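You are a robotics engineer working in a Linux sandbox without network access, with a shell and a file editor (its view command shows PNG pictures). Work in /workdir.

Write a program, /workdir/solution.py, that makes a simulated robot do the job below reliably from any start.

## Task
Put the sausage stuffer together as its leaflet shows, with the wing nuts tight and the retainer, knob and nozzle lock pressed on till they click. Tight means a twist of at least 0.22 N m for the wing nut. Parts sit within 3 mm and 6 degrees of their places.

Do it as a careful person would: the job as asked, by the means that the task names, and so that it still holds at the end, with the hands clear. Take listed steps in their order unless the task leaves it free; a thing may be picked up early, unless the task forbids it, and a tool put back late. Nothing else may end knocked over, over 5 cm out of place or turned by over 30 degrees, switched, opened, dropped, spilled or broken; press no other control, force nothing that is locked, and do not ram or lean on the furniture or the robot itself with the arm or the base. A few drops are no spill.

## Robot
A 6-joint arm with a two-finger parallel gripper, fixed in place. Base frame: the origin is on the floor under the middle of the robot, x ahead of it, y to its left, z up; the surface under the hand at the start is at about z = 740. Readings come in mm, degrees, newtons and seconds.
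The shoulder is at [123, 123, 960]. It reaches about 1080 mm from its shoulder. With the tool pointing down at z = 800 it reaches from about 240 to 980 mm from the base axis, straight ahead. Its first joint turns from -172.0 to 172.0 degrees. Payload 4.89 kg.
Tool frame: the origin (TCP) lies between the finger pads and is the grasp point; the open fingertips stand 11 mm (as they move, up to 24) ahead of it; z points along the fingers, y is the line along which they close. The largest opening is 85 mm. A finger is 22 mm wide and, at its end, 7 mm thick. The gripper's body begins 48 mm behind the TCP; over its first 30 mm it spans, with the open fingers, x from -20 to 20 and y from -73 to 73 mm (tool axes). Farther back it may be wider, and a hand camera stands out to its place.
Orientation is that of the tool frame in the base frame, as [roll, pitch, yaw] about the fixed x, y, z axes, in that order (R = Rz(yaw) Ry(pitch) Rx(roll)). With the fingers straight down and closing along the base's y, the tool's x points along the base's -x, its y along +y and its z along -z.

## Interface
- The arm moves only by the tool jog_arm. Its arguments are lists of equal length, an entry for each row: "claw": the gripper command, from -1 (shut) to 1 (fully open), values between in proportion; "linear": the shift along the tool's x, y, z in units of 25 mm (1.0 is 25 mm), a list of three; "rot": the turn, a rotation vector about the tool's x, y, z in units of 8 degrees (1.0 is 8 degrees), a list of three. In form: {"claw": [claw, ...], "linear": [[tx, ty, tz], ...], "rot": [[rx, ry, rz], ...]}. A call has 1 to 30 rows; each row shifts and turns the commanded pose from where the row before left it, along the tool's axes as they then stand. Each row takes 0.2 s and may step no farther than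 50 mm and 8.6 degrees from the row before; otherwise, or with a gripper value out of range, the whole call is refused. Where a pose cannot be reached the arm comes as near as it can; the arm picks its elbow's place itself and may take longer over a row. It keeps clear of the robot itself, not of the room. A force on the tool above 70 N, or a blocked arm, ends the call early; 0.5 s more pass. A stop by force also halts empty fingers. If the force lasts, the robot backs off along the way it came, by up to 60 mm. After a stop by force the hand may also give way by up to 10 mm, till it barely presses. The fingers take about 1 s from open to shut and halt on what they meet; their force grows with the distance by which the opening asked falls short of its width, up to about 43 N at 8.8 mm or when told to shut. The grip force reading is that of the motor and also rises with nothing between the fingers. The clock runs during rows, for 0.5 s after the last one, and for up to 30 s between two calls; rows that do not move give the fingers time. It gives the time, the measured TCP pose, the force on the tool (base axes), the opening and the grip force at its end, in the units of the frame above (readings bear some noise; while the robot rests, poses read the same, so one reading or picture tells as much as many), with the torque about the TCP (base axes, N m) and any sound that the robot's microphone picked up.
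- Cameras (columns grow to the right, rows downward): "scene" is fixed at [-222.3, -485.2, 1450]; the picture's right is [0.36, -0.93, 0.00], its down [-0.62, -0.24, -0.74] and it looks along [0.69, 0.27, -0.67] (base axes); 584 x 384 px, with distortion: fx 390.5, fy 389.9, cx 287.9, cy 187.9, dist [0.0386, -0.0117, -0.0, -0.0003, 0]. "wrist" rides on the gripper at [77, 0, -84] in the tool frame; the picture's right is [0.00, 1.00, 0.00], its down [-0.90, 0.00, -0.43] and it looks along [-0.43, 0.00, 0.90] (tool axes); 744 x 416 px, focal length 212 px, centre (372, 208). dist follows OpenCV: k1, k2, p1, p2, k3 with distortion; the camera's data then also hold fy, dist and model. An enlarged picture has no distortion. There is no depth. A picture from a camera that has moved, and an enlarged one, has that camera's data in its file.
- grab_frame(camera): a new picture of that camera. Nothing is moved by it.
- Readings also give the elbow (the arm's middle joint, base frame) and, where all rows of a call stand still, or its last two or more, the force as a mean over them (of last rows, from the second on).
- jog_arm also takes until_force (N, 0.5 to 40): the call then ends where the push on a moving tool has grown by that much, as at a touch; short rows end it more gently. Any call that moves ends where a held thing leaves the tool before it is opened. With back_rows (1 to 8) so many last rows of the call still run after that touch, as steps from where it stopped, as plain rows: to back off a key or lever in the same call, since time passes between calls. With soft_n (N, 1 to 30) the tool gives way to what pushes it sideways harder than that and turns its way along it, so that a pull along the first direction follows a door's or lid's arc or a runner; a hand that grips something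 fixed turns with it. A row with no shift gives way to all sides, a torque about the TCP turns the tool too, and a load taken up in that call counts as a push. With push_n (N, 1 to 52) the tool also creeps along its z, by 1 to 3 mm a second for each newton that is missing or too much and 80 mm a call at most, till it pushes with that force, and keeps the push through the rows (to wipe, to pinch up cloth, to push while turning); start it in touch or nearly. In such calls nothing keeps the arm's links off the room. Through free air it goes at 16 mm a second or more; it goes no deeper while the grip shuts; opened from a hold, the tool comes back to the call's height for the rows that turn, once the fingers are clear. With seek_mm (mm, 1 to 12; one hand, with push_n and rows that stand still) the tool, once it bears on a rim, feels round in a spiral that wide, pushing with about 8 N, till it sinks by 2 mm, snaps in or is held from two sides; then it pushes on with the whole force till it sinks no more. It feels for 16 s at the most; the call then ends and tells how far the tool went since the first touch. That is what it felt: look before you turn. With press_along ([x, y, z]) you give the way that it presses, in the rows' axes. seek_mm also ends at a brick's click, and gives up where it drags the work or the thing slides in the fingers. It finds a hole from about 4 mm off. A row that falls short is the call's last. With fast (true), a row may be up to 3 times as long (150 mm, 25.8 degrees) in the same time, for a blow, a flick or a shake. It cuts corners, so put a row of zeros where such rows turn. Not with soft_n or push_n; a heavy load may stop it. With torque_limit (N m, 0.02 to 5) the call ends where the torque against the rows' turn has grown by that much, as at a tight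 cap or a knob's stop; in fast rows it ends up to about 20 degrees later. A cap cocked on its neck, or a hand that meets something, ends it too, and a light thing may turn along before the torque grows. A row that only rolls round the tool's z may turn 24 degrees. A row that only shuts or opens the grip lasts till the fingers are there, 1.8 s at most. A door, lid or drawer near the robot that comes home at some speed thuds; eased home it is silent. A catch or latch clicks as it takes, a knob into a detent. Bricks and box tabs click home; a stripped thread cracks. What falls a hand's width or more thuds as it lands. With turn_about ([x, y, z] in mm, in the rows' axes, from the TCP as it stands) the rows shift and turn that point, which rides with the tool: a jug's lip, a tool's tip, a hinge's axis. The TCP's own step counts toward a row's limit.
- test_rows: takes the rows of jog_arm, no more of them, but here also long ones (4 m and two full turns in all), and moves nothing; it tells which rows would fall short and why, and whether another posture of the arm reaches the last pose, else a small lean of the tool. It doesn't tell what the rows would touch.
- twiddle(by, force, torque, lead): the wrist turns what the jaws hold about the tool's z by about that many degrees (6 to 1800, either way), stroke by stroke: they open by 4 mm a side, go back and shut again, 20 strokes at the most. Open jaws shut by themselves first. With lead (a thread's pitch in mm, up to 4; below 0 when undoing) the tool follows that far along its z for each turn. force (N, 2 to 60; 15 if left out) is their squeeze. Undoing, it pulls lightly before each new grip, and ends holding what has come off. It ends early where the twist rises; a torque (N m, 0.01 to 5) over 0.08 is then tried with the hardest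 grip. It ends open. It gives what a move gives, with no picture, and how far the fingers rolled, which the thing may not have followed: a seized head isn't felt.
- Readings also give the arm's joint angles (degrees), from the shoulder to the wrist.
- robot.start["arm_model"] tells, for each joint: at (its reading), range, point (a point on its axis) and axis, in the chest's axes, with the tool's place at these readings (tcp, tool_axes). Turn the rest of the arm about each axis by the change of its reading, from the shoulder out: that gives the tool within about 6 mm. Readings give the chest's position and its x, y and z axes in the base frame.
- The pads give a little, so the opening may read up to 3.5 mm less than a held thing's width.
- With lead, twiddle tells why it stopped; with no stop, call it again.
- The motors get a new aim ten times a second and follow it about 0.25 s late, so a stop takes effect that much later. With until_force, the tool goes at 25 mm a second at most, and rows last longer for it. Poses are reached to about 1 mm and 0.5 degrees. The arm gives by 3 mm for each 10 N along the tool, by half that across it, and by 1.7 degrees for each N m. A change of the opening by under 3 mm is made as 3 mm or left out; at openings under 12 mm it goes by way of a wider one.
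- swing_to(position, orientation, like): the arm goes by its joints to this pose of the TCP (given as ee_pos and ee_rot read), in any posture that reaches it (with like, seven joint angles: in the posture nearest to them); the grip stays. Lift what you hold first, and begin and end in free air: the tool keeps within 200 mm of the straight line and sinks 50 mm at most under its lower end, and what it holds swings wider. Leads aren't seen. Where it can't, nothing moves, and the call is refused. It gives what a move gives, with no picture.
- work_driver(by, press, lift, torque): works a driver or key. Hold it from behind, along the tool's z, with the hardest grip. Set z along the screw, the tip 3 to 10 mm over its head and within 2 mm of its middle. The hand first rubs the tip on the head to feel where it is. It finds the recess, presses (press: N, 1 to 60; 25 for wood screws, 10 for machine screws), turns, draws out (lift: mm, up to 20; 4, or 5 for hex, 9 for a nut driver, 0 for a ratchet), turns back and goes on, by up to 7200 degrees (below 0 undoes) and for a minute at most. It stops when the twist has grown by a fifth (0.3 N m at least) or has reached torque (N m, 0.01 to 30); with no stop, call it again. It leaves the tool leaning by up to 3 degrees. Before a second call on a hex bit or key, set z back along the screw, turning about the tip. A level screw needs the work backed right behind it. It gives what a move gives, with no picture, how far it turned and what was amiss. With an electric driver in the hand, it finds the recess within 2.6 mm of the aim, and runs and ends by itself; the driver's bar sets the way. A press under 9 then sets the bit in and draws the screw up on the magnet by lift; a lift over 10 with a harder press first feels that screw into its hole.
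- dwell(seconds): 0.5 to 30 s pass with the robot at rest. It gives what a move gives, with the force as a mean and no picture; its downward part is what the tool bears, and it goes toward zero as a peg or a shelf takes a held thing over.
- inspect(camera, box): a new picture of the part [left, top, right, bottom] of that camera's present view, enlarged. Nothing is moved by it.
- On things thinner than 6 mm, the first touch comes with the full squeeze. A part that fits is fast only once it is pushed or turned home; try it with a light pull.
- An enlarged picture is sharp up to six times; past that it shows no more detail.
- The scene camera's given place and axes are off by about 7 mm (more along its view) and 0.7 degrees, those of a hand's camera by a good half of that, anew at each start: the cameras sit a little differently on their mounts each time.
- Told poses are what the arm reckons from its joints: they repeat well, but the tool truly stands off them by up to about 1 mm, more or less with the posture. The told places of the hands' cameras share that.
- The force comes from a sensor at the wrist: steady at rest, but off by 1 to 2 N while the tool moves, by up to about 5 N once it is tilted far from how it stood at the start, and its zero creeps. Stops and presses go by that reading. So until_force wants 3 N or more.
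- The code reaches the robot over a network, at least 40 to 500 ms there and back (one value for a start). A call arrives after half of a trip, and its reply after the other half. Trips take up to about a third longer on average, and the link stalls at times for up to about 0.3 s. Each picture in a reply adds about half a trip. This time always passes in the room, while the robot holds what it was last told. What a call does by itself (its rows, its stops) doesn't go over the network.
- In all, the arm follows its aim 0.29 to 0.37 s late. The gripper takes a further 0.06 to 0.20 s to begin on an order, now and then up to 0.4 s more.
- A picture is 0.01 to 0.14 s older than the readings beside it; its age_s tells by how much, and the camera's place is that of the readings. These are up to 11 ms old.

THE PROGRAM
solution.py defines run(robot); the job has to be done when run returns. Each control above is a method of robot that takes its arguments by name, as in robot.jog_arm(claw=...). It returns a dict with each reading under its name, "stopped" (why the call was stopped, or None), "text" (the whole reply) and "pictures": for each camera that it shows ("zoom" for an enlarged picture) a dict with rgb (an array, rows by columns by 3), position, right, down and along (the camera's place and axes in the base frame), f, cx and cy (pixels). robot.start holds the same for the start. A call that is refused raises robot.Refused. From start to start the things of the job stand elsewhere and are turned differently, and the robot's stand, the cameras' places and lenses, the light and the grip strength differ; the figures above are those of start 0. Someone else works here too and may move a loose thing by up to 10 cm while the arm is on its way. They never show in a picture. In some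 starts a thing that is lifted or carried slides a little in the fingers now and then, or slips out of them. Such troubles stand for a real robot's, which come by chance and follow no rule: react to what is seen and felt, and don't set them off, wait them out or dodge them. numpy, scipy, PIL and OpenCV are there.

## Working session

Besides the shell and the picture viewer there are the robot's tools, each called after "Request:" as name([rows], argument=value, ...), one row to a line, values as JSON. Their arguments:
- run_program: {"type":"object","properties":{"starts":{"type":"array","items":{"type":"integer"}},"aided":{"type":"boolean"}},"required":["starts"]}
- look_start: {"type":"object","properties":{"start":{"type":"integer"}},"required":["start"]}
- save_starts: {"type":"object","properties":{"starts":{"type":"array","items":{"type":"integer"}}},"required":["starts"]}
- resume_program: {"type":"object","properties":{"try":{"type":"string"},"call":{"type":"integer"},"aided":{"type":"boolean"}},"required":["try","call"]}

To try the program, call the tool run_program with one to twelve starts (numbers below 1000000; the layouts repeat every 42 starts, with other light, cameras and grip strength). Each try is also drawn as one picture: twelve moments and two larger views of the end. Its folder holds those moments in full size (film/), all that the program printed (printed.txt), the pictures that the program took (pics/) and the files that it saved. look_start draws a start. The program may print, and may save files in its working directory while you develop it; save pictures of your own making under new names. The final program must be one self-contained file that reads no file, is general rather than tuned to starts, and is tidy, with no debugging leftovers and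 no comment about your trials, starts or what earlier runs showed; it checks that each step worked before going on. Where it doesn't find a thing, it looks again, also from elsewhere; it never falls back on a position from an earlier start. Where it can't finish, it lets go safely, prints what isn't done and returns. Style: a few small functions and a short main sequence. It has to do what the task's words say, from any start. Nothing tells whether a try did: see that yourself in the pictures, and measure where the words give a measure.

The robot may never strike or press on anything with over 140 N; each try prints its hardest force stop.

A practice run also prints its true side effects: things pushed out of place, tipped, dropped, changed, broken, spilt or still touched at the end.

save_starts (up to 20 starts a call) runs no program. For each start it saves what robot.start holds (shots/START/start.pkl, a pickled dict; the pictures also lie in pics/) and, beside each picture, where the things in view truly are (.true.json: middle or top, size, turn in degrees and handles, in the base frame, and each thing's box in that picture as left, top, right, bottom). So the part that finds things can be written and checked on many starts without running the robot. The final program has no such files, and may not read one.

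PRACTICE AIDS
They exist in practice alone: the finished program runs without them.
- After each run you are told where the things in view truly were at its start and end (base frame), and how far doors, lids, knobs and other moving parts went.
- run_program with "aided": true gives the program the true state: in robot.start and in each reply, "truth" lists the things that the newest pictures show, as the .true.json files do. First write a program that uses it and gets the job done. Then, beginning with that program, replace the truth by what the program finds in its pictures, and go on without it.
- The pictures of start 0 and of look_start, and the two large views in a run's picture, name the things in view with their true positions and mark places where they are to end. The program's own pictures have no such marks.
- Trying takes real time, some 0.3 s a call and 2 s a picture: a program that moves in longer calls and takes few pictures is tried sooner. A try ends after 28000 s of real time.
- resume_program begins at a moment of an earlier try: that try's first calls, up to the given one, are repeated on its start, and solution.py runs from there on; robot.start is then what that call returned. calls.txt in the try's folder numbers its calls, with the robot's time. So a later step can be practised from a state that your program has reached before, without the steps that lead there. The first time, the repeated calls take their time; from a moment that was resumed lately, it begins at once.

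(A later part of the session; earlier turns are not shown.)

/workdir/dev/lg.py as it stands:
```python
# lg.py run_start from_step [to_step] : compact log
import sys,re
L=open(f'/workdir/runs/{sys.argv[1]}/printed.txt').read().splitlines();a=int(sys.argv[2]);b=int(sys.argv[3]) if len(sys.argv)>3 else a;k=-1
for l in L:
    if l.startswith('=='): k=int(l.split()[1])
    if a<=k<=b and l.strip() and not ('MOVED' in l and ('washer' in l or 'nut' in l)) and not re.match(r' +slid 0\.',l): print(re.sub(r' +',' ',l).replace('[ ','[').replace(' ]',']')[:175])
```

```bash
cd /workdir/dev; for s in 0 3 5; do sed -n '/READY/,$p' ../runs/029_start$s/printed.txt | sed 's/  */ /g' | cut -c1-230 | grep -v '^ *$'; done
```

```text
READY 350.7 0.00011611007697410965
f4 [ 0.24 -0.17] first 1.2 end [0.4 0. 1.2] [-0.5, -0.2, 0.2] 4 
f4 [0.21 0.06] first 0.3 end [ 0.3 -0.5 0.3] [-0.2, 0.9, 0.1] 6 
f4 [-0.29 0.46] first 5.5 end [-0.1 0.2 5.5] [-0.9, -0.1, 0.1] 3 
f4 [-0.76 -0.17] first 5.5 end [-0.5 0.4 5.5] [0.0, 0.0, 0.1] 3 
f4 [-0.19 -0.64] first 5.8 end [-0.1 -0.4 5.8] [-0.1, 0.3, 0.1] 3 
f4 [ 1.11 -0.04] first 5.5 end [0.7 0.3 5.5] [-0.4, 0.4, 0.1] 6 
f4 [0.04 1.03] first 5.6 end [0. 1. 5.6] [-0.2, 0.6, 0.3] 4 
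f4 [-1.46 0.23] first 6.4 end [-1. 0.1 6.4] [0.6, -0.3, 0.4] 6 
f4 [ 0.11 -1.04] first 6.1 end [ 0. -0.8 6.1] [0.3, 0.2, 1.1] 3 
f4 [ 2.01 -0.04] first 6.5 end [ 2. -0. 6.5] [-0.3, -0.1, 0.6] 3 
f4 [-0.06 2.33] first 6.6 end [-0.2 2.5 6.6] [0.2, 0.1, 1.2] 6 
 #30 watch [0.88 0.83] [ 0.2 -0.1 -0.3 0.5 1.9 0. ] gap 38.0 40.5 unseen
 slid 0.2 [ 0.1 0. -0.2] 1.9
f12 [-0.36 0.13] first 0.3 end [-0.2 0.3 0.3] [-0.3, 0.9, 0.1] 6 
f12 [0.74 0.83] first 1.3 end [0.4 0.7 1.3] [-0.2, 1.1, 0.1] 7 
f12 [0.34 0.73] first 1.0 end [0.2 0.6 1. ] [-0.3, 0.5, -0.1] 6 
f12 [-0.36 0.43] first 0.6 end [-0.1 0.2 0.6] [-0.3, 0.2, -0.2] 7 
f12 [ 0.11 -0.34] first 5.7 end [ 0.1 -0.3 5.7] [-0.1, 0.6, 0.3] 6 
f12 [1.21 0.06] first 6.0 end [0.7 0.2 6. ] [-2.2, 2.3, 10.3] 3 
f12 [-0.06 0.73] first 0.7 end [0. 0.4 0.7] [-0.3, 0.6, 0.2] 6 
f12 [-1.59 0.26] first 6.4 end [-1.8 0.3 6.4] [0.4, 0.3, 0.4] 6 
f12 [ 0.01 -1.44] first 6.5 end [-0.2 -1.2 6.5] [0.1, 1.0, 1.2] 3 
f12 [1.51 0.36] first 6.3 end [1.5 0.3 6.3] [-0.2, -0.3, 0.7] 8 
f12 [-0.26 1.83] first 5.9 end [0. 1.3 5.9] [0.3, -0.5, 0.4] 5 
 #31 watch [0.88 0.82] [ 0. -0. -0.1 0.2 1.7 0. ] gap 38.0 40.1 unseen
 slid 0.2 [ 0. 0. -0.1] 1.7
soft [-0.59 0.26] first 5.5 end [-0. 0.2 -1. ] [-1.8, -0.3, 8.6] 10 
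soft [ 0.94 -0.17] first 6.0 end [0.6 0.3 5.9] [-1.8, 1.5, 7.1] 10 
soft [0.34 0.33] first 5.6 end [ 0.5 0.3 -1.2] [-1.0, -0.5, 8.9] 9 
soft [-0.76 -0.04] first 6.1 end [ 0.1 -0. 5.9] [-1.3, 2.1, 7.3] 7 
soft [ 0.64 -0.94] first 6.5 end [ 0.3 -0.7 6.4] [-1.2, 1.5, 7.5] 10 
soft [ 1.24 -0.14] first 6.2 end [0.5 0.7 5.2] [0.3, 0.3, 0.2] 9 
soft [-0.33 1.03] first 5.7 end [ 0.1 0.8 -1. ] [-0.4, -0.8, 7.0] 7 
soft [-1.06 -0.07] first 6.4 end [-0.9 0. 6.4] [-2.0, 2.1, 9.4] 7 
soft [ 0.24 -0.67] first 6.3 end [ 0.1 -0.4 6.1] [-2.5, 2.9, 9.8] 10 
soft [1.84 0.43] first 6.5 end [ 2.2 -0.1 6.5] [-1.4, 1.7, 7.2] 7 
soft [0.14 2.73] first 6.4 end [0. 2.7 6.3] [-0.9, 2.0, 7.1] 10 
 #32 watch [0.88 0.82] [ 0.1 -0.1 -0.2 0.4 1.7 0. ] gap 38.0 40.2 unseen
 slid 0.2 [ 0. 0. -0.1] 1.7
seek [-0.19 0.16] first 5.2 end [ 0.6 1.5 -0.8] [-0.6, -1.0, 0.2] 16 stopped in row 3: it sank and bears again, or is held from two sides; the commanded pose is now the measured one[('wrist_force', [-0.6, -1.0, 0.2]), ('mean force
seek [ 0.26 -0.46] first 5.9 end [-0.3 0.4 -0.8] [-0.2, 0.4, 1.3] 11 stopped in row 3: it sank and bears again, or is held from two sides; the commanded pose is now the measured one[('wrist_force', [-0.2, 0.4, 1.3]), ('mean force'
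seek [0.46 0.94] first 1.2 end [-0.4 0.4 1.2] [0.0, 0.5, 0.6] 7 
seek [-0.04 -0.06] first 5.5 end [ 0.1 0. -0.8] [0.6, 0.7, 0.9] 10 stopped in row 3: it sank and bears again, or is held from two sides; the commanded pose is now the measured one[('wrist_force', [0.6, 0.7, 0.9]), ('mean force', [
seek [ 0.26 -0.76] first 6.0 end [ 0.5 0.7 -0.8] [-0.9, 0.2, 0.9] 8 stopped in row 3: it sank and bears again, or is held from two sides; the commanded pose is now the measured one[('wrist_force', [-0.9, 0.2, 0.9]), ('mean force',
seek [1.46 0.31] first 5.9 end [ 1.4 0.5 -0.8] [0.3, 0.6, 0.9] 8 stopped in row 3: it sank and bears again, or is held from two sides; the commanded pose is now the measured one[('wrist_force', [0.3, 0.6, 0.9]), ('mean force', [-1
seek [-0.07 1.24] first 6.3 end [ 0.6 0.5 -0.6] [0.0, 0.4, 0.4] 9 stopped in row 3: it sank and bears again, or is held from two sides; the commanded pose is now the measured one[('wrist_force', [0.0, 0.4, 0.4]), ('mean force', [-
seek [-1.44 -0.05] first 6.5 end [ 1.6 0.4 -0.7] [-0.3, 0.0, 1.6] 9 stopped in row 3: it sank and bears again, or is held from two sides; the commanded pose is now the measured one[('wrist_force', [-0.3, 0.0, 1.6]), ('mean force',
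seek [-0.14 -1.05] first 6.6 end [ 0.6 0.5 -0.6] [0.2, 0.6, 1.2] 10 stopped in row 3: it sank and bears again, or is held from two sides; the commanded pose is now the measured one[('wrist_force', [0.2, 0.6, 1.2]), ('mean force', 
seek [2.17 0.05] first 6.5 end [ 0.8 -0.7 -0.7] [0.2, 0.3, 1.0] 8 stopped in row 3: it sank and bears again, or is held from two sides; the commanded pose is now the measured one[('wrist_force', [0.2, 0.3, 1.0]), ('mean force', [-
seek [0.1 1.59] first 6.7 end [-0.5 0.3 -0.9] [0.2, 0.0, 1.5] 9 stopped in row 3: it sank and bears again, or is held from two sides; the commanded pose is now the measured one[('wrist_force', [0.2, 0.0, 1.5]), ('mean force', [-1.
 #33 watch [0.87 0.82] [ 0.1 -0.1 -0.2 0.3 1.7 0. ] gap 38.0 40.1 unseen
 slid 0.2 [ 0. 0. -0.1] 1.7
READY 478.3 19.319201116301716
f4 [ 0.15 -0.09] first 0.8 end [0. 0.1 0.8] [0.4, 0.0, -0.1] 4 
f4 [1.05 0.11] first 6.7 end [0.8 0. 6.7] [0.2, 0.1, 0.0] 7 
f4 [-0.25 1.01] first 6.6 end [-0.1 0.7 6.6] [0.9, -0.2, -0.1] 6 
f4 [-0.35 -0.09] first 0.7 end [-0.3 -0.2 0.7] [0.8, -0.1, 0.2] 3 
f4 [ 0.55 -0.09] first 6.6 end [ 0.4 -0.1 6.6] [0.3, 0.4, 0.6] 7 
f4 [ 1.45 -0.09] first 7.5 end [ 1. -0.9 7.5] [0.5, 0.1, 0.4] 3 
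f4 [0.25 1.51] first 6.9 end [-0.1 1.3 6.9] [0.6, -0.2, 0.4] 4 
f4 [-1.55 0.01] first 7.5 end [-2. -0.1 7.5] [0.6, -0.1, 0.2] 6 
f4 [-0.05 -1.49] first 7.0 end [-0.1 -1.2 7. ] [0.8, 0.1, 0.5] 3 
f4 [ 1.35 -0.49] first 7.1 end [ 1.3 -0.2 7.1] [0.3, 0.1, 0.3] 7 
f4 [-0.35 1.91] first 7.2 end [-0.6 2.1 7.2] [0.9, 0.4, 0.7] 5 
 #28 watch [0.89 0.84] [-0.1 0.1 0.1 -0.8 -2.1 -0.1] gap 38.1 29.6 unseen
 slid 0.2 [-0.2 0. 0.2] -2.1
f12 [ 0.35 -0.19] first 0.5 end [0.6 0. 0.5] [0.6, 0.4, 0.1] 7 
f12 [0.35 0.11] first 1.6 end [0.4 0.2 1.6] [0.5, 0.5, 0.2] 2 
f12 [0.35 1.31] first 6.4 end [0. 0.6 6.4] [0.4, 0.3, -0.4] 7 
f12 [-0.85 -0.19] first 1.4 end [-1. 0.4 1.4] [1.0, 0.1, -0.3] 3 
f12 [-0.05 -0.99] first 7.0 end [-0.5 -0.9 7. ] [0.6, 0.6, 0.4] 5 
f12 [0.95 0.01] first 6.9 end [0.7 0.4 6.9] [0.1, 0.7, 0.6] 6 
f12 [-0.45 2.01] first 6.6 end [-0.2 1. 6.6] [0.9, -0.5, -0.2] 7 
f12 [-1.55 0.31] first 6.3 end [-1. 0.4 6.3] [0.4, 0.1, -0.1] 7 
f12 [ 0.15 -1.79] first 7.4 end [-0.7 -1.6 7.4] [0.6, 0.1, 0.0] 7 
f12 [1.75 0.21] first 7.5 end [1.4 0.1 7.5] [0.7, 0.2, 0.1] 7 
f12 [-0.35 1.81] first 6.7 end [-0.7 1.2 6.7] [0.7, -0.3, -0.2] 4 
 #29 watch [0.88 0.83] [-0.1 -0.1 0.1 0.2 -2. 0. ] gap 38.1 29.5 unseen
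 slid 0.2 [0. 0. 0.] -2.0
soft [-0.15 0.01] first 7.0 end [-0.6 -0.1 6.5] [-0.6, 2.0, 7.8] 6 
soft [0.45 0.01] first 6.9 end [ 0. -0.1 -0.2] [-0.8, 0.8, 8.5] 6 
soft [0.15 0.81] first 6.6 end [ 0.1 0.7 -0.2] [0.7, -0.8, 8.2] 6 
soft [-0.25 0.11] first 6.4 end [-0.2 0.1 -0.1] [1.2, 1.0, 8.2] 8 
soft [ 0.03 -0.56] first 7.7 end [ 0.1 -0.9 7.7] [1.5, 1.1, 8.6] 6 
soft [1.23 0.44] first 7.4 end [1.1 0.2 7.3] [1.9, 1.2, 8.2] 7 
soft [-0.27 1.64] first 7.0 end [ 0.1 1. -0. ] [0.8, -1.0, 8.3] 9 
soft [-0.97 0.34] first 6.1 end [-0.5 0. -0.2] [2.4, 1.3, 6.6] 7 
soft [-0.27 -1.46] first 7.5 end [-0.4 -1.6 7.4] [-1.6, 1.7, 9.8] 7 
soft [1.73 0.24] first 7.5 end [ 2. -0.1 7.4] [2.0, 1.0, 8.6] 7 
soft [-0.17 1.44] first 6.6 end [-0.2 0.9 -0. ] [-1.6, -1.3, 6.7] 10 
 #30 watch [0.91 0.84] [ 0. 0.2 0. -1.1 -1.9 -0.1] gap 38.1 29.3 unseen
 slid 0.2 [-0.2 0. 0.3] -1.9
seek [-0.37 0.64] first 6.6 end [-0. 1.6 0.1] [0.8, -0.3, 1.2] 10 stopped in row 3: it sank and bears again, or is held from two sides; the commanded pose is now the measured one[('wrist_force', [0.8, -0.3, 1.2]), ('mean force', [
seek [ 0.68 -0.23] first 7.4 end [-0.3 1.3 -0. ] [1.1, -0.1, 1.2] 8 stopped in row 3: it sank and bears again, or is held from two sides; the commanded pose is now the measured one[('wrist_force', [1.1, -0.1, 1.2]), ('mean force',
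seek [-0.23 1.5 ] first 1.4 end [-0. 1.2 1.4] [0.9, -0.5, 0.2] 7 
seek [-0.43 0.3 ] first 7.3 end [0.2 1.2 0.1] [0.3, -1.0, 1.6] 8 stopped in row 3: it sank and bears again, or is held from two sides; the commanded pose is now the measured one[('wrist_force', [0.3, -1.0, 1.6]), ('mean force', [0
seek [-0.41 -0.21] first 7.5 end [ 0.8 0.8 -0. ] [0.0, -0.5, 2.1] 12 stopped in row 3: it sank and bears again, or is held from two sides; the commanded pose is now the measured one[('wrist_force', [0.0, -0.5, 2.1]), ('mean force'
seek [ 0.76 -0.05] first 6.5 end [1.1 0.4 0.1] [0.3, -1.0, 1.2] 10 stopped in row 3: it sank and bears again, or is held from two sides; the commanded pose is now the measured one[('wrist_force', [0.3, -1.0, 1.2]), ('mean force', 
seek [-0.35 1.02] first 6.8 end [-1. 0.3 0.2] [2.1, 1.6, 0.5] 12 stopped in row 3: it sank and bears again, or is held from two sides; the commanded pose is now the measured one[('wrist_force', [2.1, 1.6, 0.5]), ('mean force', [0.
seek [-1.01 0.09] first 6.5 end [-1.2 0.7 -0. ] [0.7, 0.2, 1.4] 7 stopped in row 3: it sank and bears again, or is held from two sides; the commanded pose is now the measured one[('wrist_force', [0.7, 0.2, 1.4]), ('mean force', [0
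seek [-0.13 -0.71] first 7.4 end [-0.4 1.6 -0. ] [0.6, -0.2, 1.4] 10 stopped in row 3: it sank and bears again, or is held from two sides; the commanded pose is now the measured one[('wrist_force', [0.6, -0.2, 1.4]), ('mean force'
seek [1.64 0.06] first 7.3 end [-0. 1.7 -0.2] [0.5, -0.6, 2.0] 11 stopped in row 3: it sank and bears again, or is held from two sides; the commanded pose is now the measured one[('wrist_force', [0.5, -0.6, 2.0]), ('mean force', [
seek [-0.25 1.69] first 1.4 end [-0.1 1.8 1.4] [0.4, -0.6, 0.4] 4 
 #31 watch [0.89 0.84] [-0. 0. -0.2 -0.3 -2.3 -0. ] gap 38.1 29.9 unseen
 slid 0.3 [-0. 0. -0.1] -2.3
READY 354.5 0.00011486666956064401
f4 [-0.9 -0.5] first 6.4 end [-0.7 -0.3 6.4] [0.2, 0.1, 0.0] 8 
f4 [ 0.5 -0.1] first 6.5 end [ 0.2 -0.1 6.5] [0.0, -0.1, 0.5] 3 
f4 [-0.4 0.9] first 6.5 end [-0.3 0.6 6.5] [0.4, -0.5, 0.6] 6 
f4 [-0.5 -0.2] first 0.8 end [-0.6 -0.2 0.8] [0.4, 0.0, 0.2] 6 
f4 [ 0.5 -1.3] first 6.9 end [ 0.2 -1.1 6.9] [0.5, 0.0, 0.5] 8 
f4 [ 1.4 -0.5] first 7.0 end [ 1.2 -0.2 7. ] [0.2, 0.0, 0.7] 6 
f4 [0.2 1.1] first 6.8 end [-0.1 1. 6.8] [0.2, -0.9, 0.5] 3 
f4 [-1. 0.3] first 6.4 end [-0.8 0.1 6.4] [0.2, -0.4, 0.4] 5 
f4 [ 0. -1.] first 7.2 end [-0.1 -1.7 7.2] [0.0, -0.6, 1.1] 3 
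f4 [ 2.4 -0.1] first 7.3 end [2.2 0.1 7.3] [0.3, 0.0, 1.2] 5 
f4 [0.1 2.3] first 7.2 end [0.1 2.3 7.2] [0.2, -0.4, 1.0] 3 
 #24 watch [0.9 0.85] [ 0. -0.2 -0.1 1. 2. -0. ] gap 38.0 30.1 unseen
 slid 0.2 [-0.1 0. 0.1] 2.0
f12 [-0.2 -0.3] first 0.6 end [-0.3 0.1 0.6] [0.3, -0.2, 0.7] 4 
f12 [0.9 0. ] first 6.6 end [0.6 0.1 6.6] [-0.4, 0.4, 1.1] 4 
f12 [-0.5 0.3] first 1.0 end [-0.6 0.2 1. ] [0.2, -0.1, 0.8] 8 
f12 [-0.4 0.1] first 0.6 end [-0.6 0.2 0.6] [0.1, -0.2, 0.3] 2 
f12 [ 0.3 -0.9] first 6.3 end [-0.5 -0.5 6.3] [-2.2, 2.0, 10.9] 5 
f12 [1.2 0.3] first 7.2 end [1.7 0.4 7.2] [0.3, -0.3, 1.1] 8 
f12 [-0.2 1.6] first 6.6 end [-0.2 1. 6.6] [-2.3, 0.1, 10.5] 5 
f12 [-1.4 0. ] first 0.6 end [-1.5 -0.1 0.6] [2.1, 0.8, -0.2] 5 
f12 [ 0.5 -0.9] first 7.3 end [ 0.3 -0.6 7.3] [0.1, 0.1, 0.8] 7 
f12 [1.5 0. ] first 7.4 end [1.5 0. 7.4] [0.2, -0.2, 1.0] 8 
f12 [0.5 2.2] first 7.2 end [0.5 2.1 7.2] [0.3, -0.5, 0.8] 7 
 #25 watch [0.89 0.84] [ 0.1 -0.3 -0.2 1.2 2. -0. ] gap 38.0 30.4 unseen
 slid 0.2 [-0.1 0. 0.1] 2.0
soft [0.5 0.6] first 6.5 end [0. 0.1 6.4] [-1.6, 1.5, 8.9] 11 
soft [0.9 0.1] first 7.3 end [ 1.1 -0.1 7.3] [0.9, 0.9, 8.3] 8 
soft [-0.1 0.27] first 6.6 end [-0.1 0.3 6.5] [-1.2, -1.1, 6.4] 6 
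soft [-1.2 0.17] first 1.4 end [-1. 0.1 1.4] [0.1, 0.2, 0.6] 8 
soft [-0.1 -0.93] first 7.4 end [ 0.5 -1.1 7.4] [-2.0, 1.5, 9.1] 9 
soft [ 1.5 -0.03] first 7.3 end [ 1.5 -0.2 7.3] [-0.9, 1.4, 6.6] 9 
soft [-0.4 1.27] first 6.6 end [-0.3 1.2 -0.3] [-0.9, 0.3, 7.3] 11 
soft [-1. 0.27] first 6.6 end [-0.5 0.3 6.4] [1.3, 0.8, 8.3] 10 
soft [-0.6 -0.73] first 7.2 end [-0.7 -1.3 7.2] [-1.8, 1.2, 9.0] 10 
soft [1.9 0.17] first 7.2 end [2. 0.1 7.2] [0.7, 0.9, 8.1] 6 
soft [-0.13 2.17] first 6.4 end [-0.6 1.4 -0.3] [-2.0, 0.2, 9.2] 6 
 #26 watch [0.89 0.84] [ 0. -0.1 -0.1 0.7 0.3 0. ] gap 38.0 30.9 unseen
 slid 0.0 [-0.1 0. 0.1] 0.3
seek [0.17 0.47] first 7.2 end [-1.2 1.9 -2.8] [0.2, -0.4, 1.5] 12 stopped in row 3: it sank and bears again, or is held from two sides; the commanded pose is now the measured one[('wrist_force', [0.2, -0.4, 1.5]), ('mean force', 
seek [ 0.67 -0.16] first 4.7 end [-0.6 1.6 -2.9] [0.3, -0.1, 2.0] 9 stopped in row 3: it sank and bears again, or is held from two sides; the commanded pose is now the measured one[('wrist_force', [0.3, -0.1, 2.0]), ('mean force',
seek [0.07 0.4 ] first 4.4 end [-1. 1.8 -3. ] [0.4, 0.4, 1.8] 11 stopped in row 3: it sank and bears again, or is held from two sides; the commanded pose is now the measured one[('wrist_force', [0.4, 0.4, 1.8]), ('mean force', [-0
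seek [-0.43 -0.1 ] first 4.4 end [-1. 1.9 -2.9] [0.1, -0.6, 1.8] 8 stopped in row 3: it sank and bears again, or is held from two sides; the commanded pose is now the measured one[('wrist_force', [0.1, -0.6, 1.8]), ('mean force', 
seek [-0.13 -0.4 ] first 4.5 end [-0.8 1.3 -2.9] [0.7, 0.4, 1.9] 8 stopped in row 3: it sank and bears again, or is held from two sides; the commanded pose is now the measured one[('wrist_force', [0.7, 0.4, 1.9]), ('mean force', [
seek [1.17 0.07] first 4.6 end [-0.4 0.9 -3. ] [0.3, 0.0, 1.8] 9 stopped in row 3: it sank and bears again, or is held from two sides; the commanded pose is now the measured one[('wrist_force', [0.3, 0.0, 1.8]), ('mean force', [-0
seek [-0.17 1.14] first 0.3 end [-0.4 1.1 0.3] [-0.1, 0.1, 0.5] 2 
seek [-1.47 0.44] first 4.4 end [-1.8 1. -2.8] [0.2, 0.3, 1.6] 10 stopped in row 3: it sank and bears again, or is held from two sides; the commanded pose is now the measured one[('wrist_force', [0.2, 0.3, 1.6]), ('mean force', [-
seek [ 0.03 -1.3 ] first 4.3 end [-0.3 1.2 -3.1] [0.3, -0.2, 1.8] 8 stopped in row 3: it sank and bears again, or is held from two sides; the commanded pose is now the measured one[('wrist_force', [0.3, -0.2, 1.8]), ('mean force',
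seek [2.2 0.24] first 4.3 end [-0.6 1.1 -3. ] [0.0, 0.6, 1.3] 8 stopped in row 3: it sank and bears again, or is held from two sides; the commanded pose is now the measured one[('wrist_force', [0.0, 0.6, 1.3]), ('mean force', [-0.
seek [-0.4 2.9] first 4.2 end [-1.4 1.5 -3. ] [0.6, 0.1, 2.1] 12 stopped in row 3: it sank and bears again, or is held from two sides; the commanded pose is now the measured one[('wrist_force', [0.6, 0.1, 2.1]), ('mean force', [-0
 #27 watch [0.47 0.83] [-0.3 -0.1 -3. 0.4 -0.1 0. ] gap 38.0 30.2 unseen
 slid 2.1 [-0.4 0. -2.8] -0.1
```

```bash
cd /workdir/dev; python3 lg.py 027_start8 1 | cut -c1-150; grep -h "watch" ../runs/027_start*/printed.txt | sed 's/\[ /[/g' | awk '{s=$3; gsub(/\[/,"",s); print s}' | sort -n | head -30 | tr '\n' ' '; python3 lg.py 027_start8 10 11 | grep -v "stroke\|confirm" | cut -c1-150
```

```text
== 1 gasket 251.1 cpu 44
 #14 confirm plunger 0.82 moved [0.3 0.3 -0.8] tilt 0.7 at [-410. 2.5 -5.6] TRUE-est [0.1 -0.3 -0.] tilt 0/1
 #15 locate gasket 0.89 moved [-0.2 0.4 -0.2] tilt 0.0 at [-377. -176.3 2.4] TRUE-est [0.2 0.4 -0.4] tilt 0/0
 plan True 6.8 w 52 tilt 0 origin in tool [0. 0. 21.7]
 #16 confirm gasket 0.84 moved [0.1 -0.8 -0.5] tilt 0.5 at [-376.5 -175.6 1.6] TRUE-est [0.1 1.2 0.4] tilt 0/1
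 at pick -5.5 [-0.9 0.04 1.09] [0.4, 0.3, 1.6] 42.2 1.9
 #17 watch [0.86 0.81] [0.4 -0. -1.4 1. 1. 0.] gap 42.2 2.4 TRUE-est [-0.1 -0.4 -0.1] tilt 0/0
 #18 watch [0.81 0.76] [-0.2 0. 0.1 0.1 0.1 0.] gap 42.2 2.1 TRUE-est [-0.1 -0.7 0.6] tilt 0/0
 #19 watch [0.34 0.49] [10.1 -0. 4.5 -0.8 5.9 0.2] gap 41.9 0.1 TRUE-est [17.1 66.5 -64.6] tilt 0/0
 slid 12.0 [7.1 0. 8.5] 5.9
 #20 watch [0.32 0.46] [9. 0.3 6.6 -0.6 3.7 0.2] gap 41.9 0.1 TRUE-est [16.8 66. -65.6] tilt 0/0
 slid 11.8 [6.8 0. 10.] 3.8
 #21 watch [0.33 0.46] [8.7 -0.1 7.9 -0.3 -0.2 0.] gap 41.9 0.1 TRUE-est [16.9 66.6 -64.7] tilt 0/0
 slid 11.3 [7.3 0. 10.7] -0.2
 #22 watch [0.26 0.23] [1.9 -0.9 -4.4 -0.5 2.6 0.2] gap 41.9 0.0 TRUE-est [17.1 66.6 -112.6] tilt 0/0
Trying again: the gasket does not sit in the fingers as it should.
 #23 locate outlet cup 0.84 moved [-0.1 -0.1 -0.3] tilt 0.0 at [0.1 -0.1 -0.3] TRUE-est [-0.2 0.4 -0.3] tilt 0/0
 #24 confirm plunger 0.83 moved [0.4 -0.1 -0.8] tilt 0.5 at [-410.1 2.6 -5.6] TRUE-est [-0.1 0.1 -0.] tilt 0/0
 #25 locate gasket 0.08 moved [-9.8 -1.8 8.2] tilt 59.8 at [-366.5 -182.1 7.2] TRUE-est [-114.4 -323.1 -6.9] tilt 0/60
Trying again: the gasket is not where it should be.
 survey -325 -65 ['gasket'] 354.6
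 survey 0 -45 ['gasket'] 373.8
 found 0 gasket 0.89 [-59. -34. 2.] 1
 #26 locate gasket 0.90 moved [-0.1 0.5 -1.5] tilt 0.0 at [-59.1 -34.5 -0.9] TRUE-est [-0. 0.4 -0.2] tilt 0/0
 plan True 13.4 w 52 tilt 6 origin in tool [6.48 0. 22.5]
 #27 confirm gasket 0.89 moved [0.2 0.7 -3.6] tilt 0.7 at [-59.7 -34.8 -3.6] TRUE-est [-0.2 -0.3 2.5] tilt 0/1
 at pick -2.8 [-0.14 0.21 1.12] [-1.3, 1.7, 9.3] 42.2 4.2
 #28 watch [0.84 0.78] [1. -0.1 -1.6 -0.5 2.9 -0.1] gap 42.2 4.5 TRUE-est [0. 0.4 0.] tilt 0/0
 #29 watch [0.85 0.8] [0.1 -0.1 0.2 -1.5 -0.4 -0.1] gap 41.9 1.5 TRUE-est [-0.6 0.2 -1.1] tilt 0/0
 #30 watch [0.85 0.77] [-0.5 -0.2 0.2 -0.2 -2.1 0.] gap 41.9 2.0 TRUE-est [-0.1 -0.2 -1.1] tilt 0/0
 lower 0.1 at [0.2 0.5 47.9] off [0.34 -0.41] [-0.1, 0.6, 2.0] True 41.9 None
 #31 locate gasket 0.90 moved [-0.2 -1. -0.2] tilt 0.0 at [1. 0.5 31.3] TRUE-est [-0.2 0.5 -0.4] tilt 0/0
 result True [0.84 0.56 -0.21] 0.0
0.25 0.26 0.32 0.33 0.34 0.34 0.45 0.46 0.61 0.62 0.62 0.63 0.64 0.64 0.65 0.65 0.67 0.68 0.68 0.68 0.69 0.7 0.7 0.7 0.71 0.71 0.71 0.71 0.71 0.72 == 10 wing nut 1180.0 cpu 97
 #95 locate wing nut 0.90 moved [-0. 0.4 -0.6] tilt 89.5 at [155.7 -88.5 -7.1] TRUE-est [-0.4 0.4 -0.5] tilt 90/90
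 plan False 9.7 w 38 tilt 24 origin in tool [-13.4 0. 24.72]
 at pick -2.5 [0.39 0.21 -0.31] [-2.1, 0.9, 9.2] 37.8 40.0
 #97 watch [0.91 0.84] [0.3 0.1 -0.5 -0.4 -1.5 -0.9] gap 37.8 39.8 TRUE-est [0.5 -0.5 -0.7] tilt 91/89
Trying again: the wing nut slipped out of the fingers.
 survey 0 -45 ['wing nut'] 1227.8
 found 1 wing nut 0.8 [149. -99. -7.] 90
 #101 locate wing nut 0.72 moved [0.3 0.5 -2.] tilt 91.2 at [309.3 -59. 0.9] TRUE-est [0.1 -1. 1.8] tilt 90/91
 plan False 2.3 w 20.4 tilt 3 origin in tool [-3.05 10.2 20.59]
 at pick -3.0 [-0.41 0.07 -2.05] [0.4, 0.6, 3.5] 20.8 42.0
 #103 watch [0.7 0.85] [0.5 -0.2 -1.5 0.3 -0. 0.2] gap 20.8 41.7 TRUE-est [-0.9 0.2 1.8] tilt 90/91
 slid 2.3 [0.3 0. -1.3] -9.9
 #104 watch [0.9 0.85] [1.7 -0.1 -2. -0.9 0. -0.1] gap 20.8 41.4 TRUE-est [-0.9 0. 1.4] tilt 90/91
Trying again: the wing nut slipped out of the fingers.
 survey 325 -65 ['wing nut'] 1300.9
 doubt wing nut 0.62 [320. -23. 3.] 91
 #107 locate wing nut 0.83 moved [-0.7 0.8 0.3] tilt 89.0 at [312.5 -17.6 3.] TRUE-est [-0. 0. -0.7] tilt 90/89
 #109 locate wing nut 0.86 moved [0.3 -0.3 -0.4] tilt 96.1 at [158.6 -96.7 -6.8] TRUE-est [0.6 0.8 0.4] tilt 90/96
 plan False 12.1 w 38 tilt 48 origin in tool [5.88 0. 30.36]
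 at pick -1.1 [-0.33 0.19 0.3] [-3.5, 0.3, 9.2] 38.1 41.1
 #111 watch [0.88 0.89] [1. -0.1 -3.1 -0.6 -5.1 0.7] gap 38.1 41.6 TRUE-est [0.8 0.6 0.4] tilt 90/96
 slid 1.3 [0.6 0. -2.4] -5.2
 #112 watch [0.93 0.83] [-0.2 0. 0.2 0.1 0. -0.1] gap 38.1 41.6 TRUE-est [0.7 0.5 0.6] tilt 90/96
Trying again: the wing nut slipped out of the fingers.
 survey -325 -65 ['wing nut'] 1399.1
 found 0 wing nut 0.74 [-180. -126. 5.] 3
 #116 locate wing nut 0.85 moved [0.4 0.2 -1.1] tilt 88.7 at [312. -17.5 1.6] TRUE-est [-0.4 -0.2 0.7] tilt 90/89
 plan False 10.0 w 38 tilt 65 origin in tool [-1.03 -0. 31.16]
 at pick -1.9 [-0.06 0.03 -0.91] [0.3, 2.7, 0.2] 38.1 41.2
 #118 watch [0.84 0.87] [-1.2 0.1 0.5 0.5 0.1 -0.2] gap 38.1 41.9 TRUE-est [-0.4 -0. -0.9] tilt 90/89
 #119 watch [0.94 0.79] [0.1 -0. -0.1 0.2 1.1 -0.1] gap 38.1 41.3 TRUE-est [-0.5 0.5 -0.6] tilt 90/89
 #120 watch [0.87 0.82] [-2.2 0.2 3.2 -0.1 0.1 0.] gap 38.1 41.2 TRUE-est [-0.9 -0.4 0.7] tilt 1/0
 lower 0.7 at [314.7 -10.1 -5.] off [0.04 0.6] [-0.9, 0.0, 6.5] False 38.1 None
 #121 locate wing nut 0.54 moved [0.3 0.5 1.1] tilt 0.0 at [314.6 -9.9 -4.7] TRUE-est [-1. -0.2 -0.9] tilt 0/0
Trying again: the wing nut is not where it should be.
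 survey 325 -65 ['wing nut'] 1487.6
 doubt wing nut 0.66 [315. -10. 5.] 0
 #124 locate wing nut 0.70 moved [-0.3 0.5 -0.] tilt 0.0 at [315.2 -10.6 -4.6] TRUE-est [0. -0.3 -0.9] tilt 0/0
 #125 locate wing nut 0.86 moved [-0.2 0.6 1.] tilt 0.0 at [-180.7 -126.1 -4.5] TRUE-est [0.6 0.6 -1.] tilt 0/0
 plan True 1.4 w 5 tilt 0 origin in tool [0. -0. 36.39]
 at pick -5.5 [0. 0.19 0.21] [-0.1, 1.4, 2.4] 4.8 41.3
 #127 watch [0.7 0.6] [-2.9 0. 2.4 -0.9 -2. -0.] gap 4.8 41.0 TRUE-est [0.6 -0.6 0.3] tilt 0/0
 slid 1.3 [-1.9 0. 1.] -2.0
 #128 watch [0.79 0.64] [1.6 -0.3 -2. 1.1 3. -0.] gap 4.8 42.0 TRUE-est [0.4 0.5 0.7] tilt 0/0
 #129 watch [0.82 0.77] [1.8 0.2 -1.8 3.3 0.3 0.1] gap 4.8 41.4 TRUE-est [0.6 -0.2 0.4] tilt 0/0
 lower -0.5 at [61.8 -0.7 179.] off [-0.36 0.69] [-0.4, 1.5, 1.4] True 4.8 None
 #130 locate wing nut 0.92 moved [-0.3 0.4 0.7] tilt 0.0 at [61.9 -0.5 180.2] TRUE-est [-0.2 -0.2 -0.8] tilt 0/0
 #131 locate wing nut 0.92 moved [-0.2 0.4 0.6] tilt 0.0 at [61.9 -0.4 172.6] TRUE-est [-0.3 -0.1 -0.2] tilt 0/0
 result True [-0.1 -0.4 0.65] 0.1
== 11 wing nut 1773.7 cpu 132
 #135 locate wing nut 0.77 moved [0.3 0. 0.9] tilt 0.0 at [315. -10.5 -4.9] TRUE-est [-0.3 -0.3 -0.6] tilt 0/0
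 plan True 1.4 w 5 tilt 0 origin in tool [0. -0. 36.39]
 at pick -5.5 [-0.06 0.06 0.23] [-0.6, 0.9, 1.2] 4.8 41.6
 #137 watch [0.75 0.74] [-0.4 0.1 -0.9 -0.5 -1.1 0.] gap 4.8 40.9 TRUE-est [-0.1 -0.4 1.3] tilt 0/0
 #138 watch [0.8 0.74] [-0.7 -0. 0.5 1.4 3.9 -0.] gap 4.8 41.7 TRUE-est [-0.1 -0.8 0.6] tilt 0/0
 #139 watch [0.77 0.74] [-0.4 -0.2 0.7 -0.1 -0.3 0.] gap 4.8 41.6 TRUE-est [-0.5 -0.5 1.] tilt 0/0
 lower 5.0 at [-62.3 0.3 184.5] off [0.45 0.] [0.3, 1.8, 1.7] True 4.8 None
 #140 watch [0.75 0.72] [-0.3 -0.1 0.5 1.9 -0.6 0.] gap 4.8 41.5 TRUE-est [0.2 -0.4 1.2] tilt 0/0
 lower 5.1 at [-63. 0.4 184.6] off [-0.05 0.4] [-0.6, 1.1, 1.0] True 4.8 None
 lower 5.1 at [-62.1 0.4 184.6] off [-0.14 0.63] [0.2, 2.0, 0.8] True 4.8 None
 lower 4.5 at [-61.9 -0.2 184.] off [0.25 0.97] [0.7, 1.8, 1.1] True 4.8 None
 lower 4.3 at [-62.1 -0.9 183.8] off [0.42 0.65] [0.9, 1.6, 0.1] True 4.8 None
 lower -0.8 at [-62.8 -1. 178.7] off [0.31 0.42] [2.5, 1.3, 1.0] True 4.8 None
 #141 locate wing nut 0.92 moved [-0.2 1.1 0.7] tilt 0.0 at [-62.6 -0.9 180.2] TRUE-est [-0.1 -0.5 -0.8] tilt 0/0
 #142 locate wing nut 0.92 moved [-0.1 1. 0.7] tilt 0.0 at [-62.6 -0.8 172.8] TRUE-est [-0.2 -0.4 -0.4] tilt 0/0
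 result True [-0.62 -0.77 0.83] 0.1
```

```bash
cd /workdir/dev; grep -h -B2 -A3 "slipped out\|does not sit\|fell" ../runs/02[567]_start*/printed.txt | grep -v "slid 0\|survey\|confirm\|^--" | sed 's/  */ /g' | cut -c1-140 | head -90; for r in ../runs/02[567]_start*; do echo -n "$(basename $r):$(grep -c 'slipped out' $r/printed.txt)/$(grep -c '  plan ' $r/printed.txt)/$(grep -c 'has been moved' $r/printed.txt) "; done
```

```text
Trying again: the outlet cup slipped out of the fingers.
 found 0 outlet cup 0.72 [-217. -68. 19.] 0
 #3 locate outlet cup 0.77 moved [ 0.1 0.6 -0. ] tilt 0.3 at [-213.3 -54.1 -5.3] TRUE-est [-0. 0.1 0.2] tilt 0/0
 plan True 1.4 w 58.6 tilt 0 origin in tool [ 0. 0. 27.12]
 lower 126.5 off [0.78 0.28] [-0.3, 2.4, -2.6] False None
 lower 68.9 off [1.48 1.58] [-0.5, 2.5, -2.5] False None
Trying again: the piston seal slipped out of the fingers.
 !! MOVED plunger [ 713. -281. 882.] [ 644. -241. 780.] tilt 113 t 1836.0 hand [ 675. -66. 1041.]
Traceback (most recent call last):
 File "solution.py", line 1539, in run
 lower 164.4 off [-0.28 0.56] [-0.6, -0.1, 0.2] True None
Trying again: the piston seal slipped out of the fingers.
 found 1 steel nozzle 0.71 [ 398. -200. 5.] 98
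Traceback (most recent call last):
 File "solution.py", line 1539, in run
Trying again: the plunger slipped out of the fingers.
 found 2 plunger 0.74 [-177. -163. 4.] 99
 #14 locate plunger 0.81 moved [-1.1 -0. 0.3] tilt 98.6 at [-247.8 -111.9 18.1] TRUE-est [ 0.8 0. -0.4] tilt 99/99
 plan True 3.8 w 12 tilt 63 origin in tool [28.17 0. 55.22]
Trying again: the outlet cup slipped out of the fingers.
 found 0 outlet cup 0.77 [-219. -70. 19.] 0
 #3 locate outlet cup 0.78 moved [ 0.3 -0.3 0.1] tilt 0.1 at [-216.5 -55.1 -5.1] TRUE-est [-0.2 -0.6 0.4] tilt 0/0
 plan True 1.4 w 58.6 tilt 0 origin in tool [ 0. 0. 27.12]
 lower 18.1 off [-0.16 -0.78] [0.3, 1.4, 4.1] True None
 #84 watch [0.31 0.34] slid 12.5 [ -4.2 1.5 -14.4 -2.7 -1.6 3.4] gap 35.6 4.0 TRUE-est [ 3.8 -4.6 -0.2] tilt 74/0
Trying again: the piston seal does not sit in the fingers as it should.
 #85 locate piston seal 0.52 moved [ 4.5 12.6 -14.9] tilt 1.3 at [-327.5 -205.3 -0.3] TRUE-est [ 6.2 4.4 -4.7] tilt 0/1
 plan True 9.3 w 46 tilt 47 origin in tool [11.46 0. 22.62]
 at pick 2.0 [-0.37 -0.22 -4.08] [0.4, -0.7, 2.7] 37.2 1.8
 at pick 7.5 [-0.09 0.24 0.08] [0.1, -0.6, -0.3] 45.6 35.2
 #55 watch [0.68 0.64] slid 2.0 [ 6.9 -0.7 -9.3 -0.5 2.3 0.6] gap 45.6 35.2 TRUE-est [ 0.8 0.3 -1.2] tilt 15/15
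Trying again: the piston seal slipped out of the fingers.
 found 0 piston seal 0.83 [-318. -152. 4.] 15
 #56 locate piston seal 0.77 moved [-0.2 -0.1 -1.8] tilt 14.6 at [-317.7 -152.3 0.1] TRUE-est [0.7 0.7 0.5] tilt 15/15
 plan True 8.2 w 46 tilt 33 origin in tool [11.46 0. 22.62]
 at pick 7.5 [ 0.31 0.33 -0.05] [0.2, -0.8, -0.3] 46.0 35.8
 #58 watch [0.59 0.69] slid 3.0 [ 1.2 -0.2 1.9 1.3 2.4 -1.5] gap 46.0 35.7 TRUE-est [ 0.7 0.6 -1.2] tilt 15/15
Trying again: the piston seal slipped out of the fingers.
 found 0 piston seal 0.82 [-318. -152. 4.] 15
 #59 locate piston seal 0.79 moved [-0. 0.2 -2. ] tilt 14.9 at [-317.8 -153.1 0.2] TRUE-est [0.2 1. 0.5] tilt 15/15
 plan True 8.2 w 46 tilt 33 origin in tool [11.46 0. 22.62]
 at pick 7.6 [ 0.36 -0.26 -0.12] [0.4, -0.7, 0.3] 45.6 33.4
 #60 watch [0.59 0.68] slid 2.6 [ 1. 0. 1.4 1.7 -0. -1.9] gap 45.6 32.9 TRUE-est [ 0.1 1.3 -1.3] tilt 15/15
Trying again: the piston seal slipped out of the fingers.
 found 0 piston seal 0.81 [-318. -153. 4.] 15
 #61 locate piston seal 0.80 moved [-0.1 -0.1 -1.7] tilt 14.9 at [-317.6 -153.2 0.2] TRUE-est [0.5 1.1 0.5] tilt 15/15
 plan True 8.2 w 46 tilt 33 origin in tool [11.46 -0. 22.62]
 at pick 7.6 [-0.07 0.24 0.27] [0.0, -1.3, 0.0] 45.6 35.5
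 #62 watch [0.61 0.59] slid 1.4 [ 5. -0.3 -6.4 -0.2 2.3 0.2] gap 45.6 35.3 TRUE-est [ 0.5 0.9 -1.3] tilt 15/15
Trying again: the piston seal slipped out of the fingers.
 found 0 piston seal 0.81 [-318. -153. 3.] 15
Traceback (most recent call last):
 File "solution.py", line 1539, in run
 #22 watch [0.87 0.82] [ 0.1 -0.1 -0.1 0.1 -0. 0. ] gap 12.2 33.5 TRUE-est [ 0.6 -0.5 0.1] tilt 0/0
Trying again: the plunger slipped out of the fingers.
 found 2 washer 0.55 [ -4. -104. 10.] 75
Trying again: the plunger is nowhere to be seen.
 #23 locate outlet cup 0.70 moved [-0. -0.1 -0.2] tilt 0.0 at [ 0.1 -0.6 -0.6] TRUE-est [ 0.1 0. -0.2] tilt 0/0
 #9 watch [0.77 0.63] [ 0.3 -0.1 -0.4 0.6 0.4 -0. ] gap 58.3 32.8 TRUE-est [-0.1 0. 0.1] tilt 0/0
Trying again: the outlet cup slipped out of the fingers.
 found 0 outlet cup 0.78 [-214. -47. 20.] 0
 slid 9.0 [5.8 0. 4.2] 8.1
 #18 watch [0.25 0.24] [ 1.6 -0.1 -3.3 2.4 3.1 -0.3] gap 41.9 0.0 TRUE-est [149.5 396.8 -90.1] tilt 0/0
Trying again: the gasket does not sit in the fingers as it should.
 #19 locate outlet cup 0.84 moved [-0.2 0.3 0.2] tilt 0.0 at [-0.6 -0.1 0. ] TRUE-est [ 1.4 -0.9 -0.7] tilt 0/0
 #20 locate gasket 0.92 moved [0. 0.5 0.5] tilt 0.0 at [-385.9 -175.8 2.6] TRUE-est [ 0.4 0. -0.6] tilt 0/0
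 plan True 7.0 w 52 tilt 0 origin in tool [ 0. 0. 21.7]
 #21 watch [0.81 0.76] [ 0.1 0. 0. -0.1 -0. -0. ] gap 58.5 24.7 TRUE-est [ 0.5 -0. 0.8] tilt 0/0
Looking where it fell: the outlet cup slipped out of the fingers.
 #22 locate outlet cup 0.85 moved [-0.2 0.1 0.1] tilt 0.0 at [-0. -0.2 0.1] TRUE-est [-0. 0.2 -0.3] tilt 0/0
 result True [-0.01 -0.23 0.09] 0.0
== 1 gasket 457.1 cpu 51
 #41 watch [0.81 0.71] [-0.1 -0.1 -0. 0. -0. 0. ] gap 51.7 37.8 TRUE-est [-0.4 -0.3 0.1] tilt 0/0
Trying again: the barrel slipped out of the fingers.
 found 0 barrel 0.82 [-390. 57. 54.] 0
 slid 11.3 [ 7.3 0. 10.7] -0.2
 #22 watch [0.26 0.23] [ 1.9 -0.9 -4.4 -0.5 2.6 0.2] gap 41.9 0.0 TRUE-est [ 17.1 66.6 -112.6] tilt 0/0
Trying again: the gasket does not sit in the fingers as it should.
 #23 locate outlet cup 0.84 moved [-0.1 -0.1 -0.3] tilt 0.0 at [ 0.1 -0.1 -0.3] TRUE-est [-0.2 0.4 -0.3] tilt 0/0
 #25 locate gasket 0.08 moved [-9.8 -1.8 8.2] tilt 59.8 at [-366.5 -182.1 7.2] TRUE-est [-114.4 -323.1 -6.9] tilt 0/60
 #97 watch [0.91 0.84] [ 0.3 0.1 -0.5 -0.4 -1.5 -0.9] gap 37.8 39.8 TRUE-est [ 0.5 -0.5 -0.7] tilt 91/89
Trying again: the wing nut slipped out of the fingers.
 found 1 wing nut 0.8 [149. -99. -7.] 90
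 #104 watch [0.9 0.85] [ 1.7 -0.1 -2. -0.9 0. -0.1] gap 20.8 41.4 TRUE-est [-0.9 0. 1.4] tilt 90/91
Trying again: the wing nut slipped out of the fingers.
 doubt wing nut 0.62 [320. -23. 3.] 91
 #112 watch [0.93 0.83] [-0.2 0. 0.2 0.1 0. -0.1] gap 38.1 41.6 TRUE-est [0.7 0.5 0.6] tilt 90/96
Trying again: the wing nut slipped out of the fingers.
 found 0 wing nut 0.74 [-180. -126. 5.] 3
025_start1:0/5/0 025_start2:1/7/0 025_start3:1/12/0 025_start4:1/8/0 025_start5:1/25/0 025_start6:1/12/0 025_start7:4/11/1 025_start8:0/3/0 025_start9:0/6/0 026_start1:0/9/2 026_start10:0/0/0 026_start11:0/9/0 026_start13:0/0/0 026_start15:0/0/0 026_start17:0/10/0 026_start19:0/0/0 026_start2:0/0/0 026_start3:0/0/0 026_start4:0/0/0 026_start8:1/3/0 026_start9:0/0/0 027_start1:0/21/0 027_start10:0/0/0 027_start11:0/22/0 027_start13:1/21/0 027_start17:0/7/0 027_start2:1/7/0 027_start3:0/22/0 027_start4:1/12/0 027_start8:4/24/0 027_start9:0/6/0 
```

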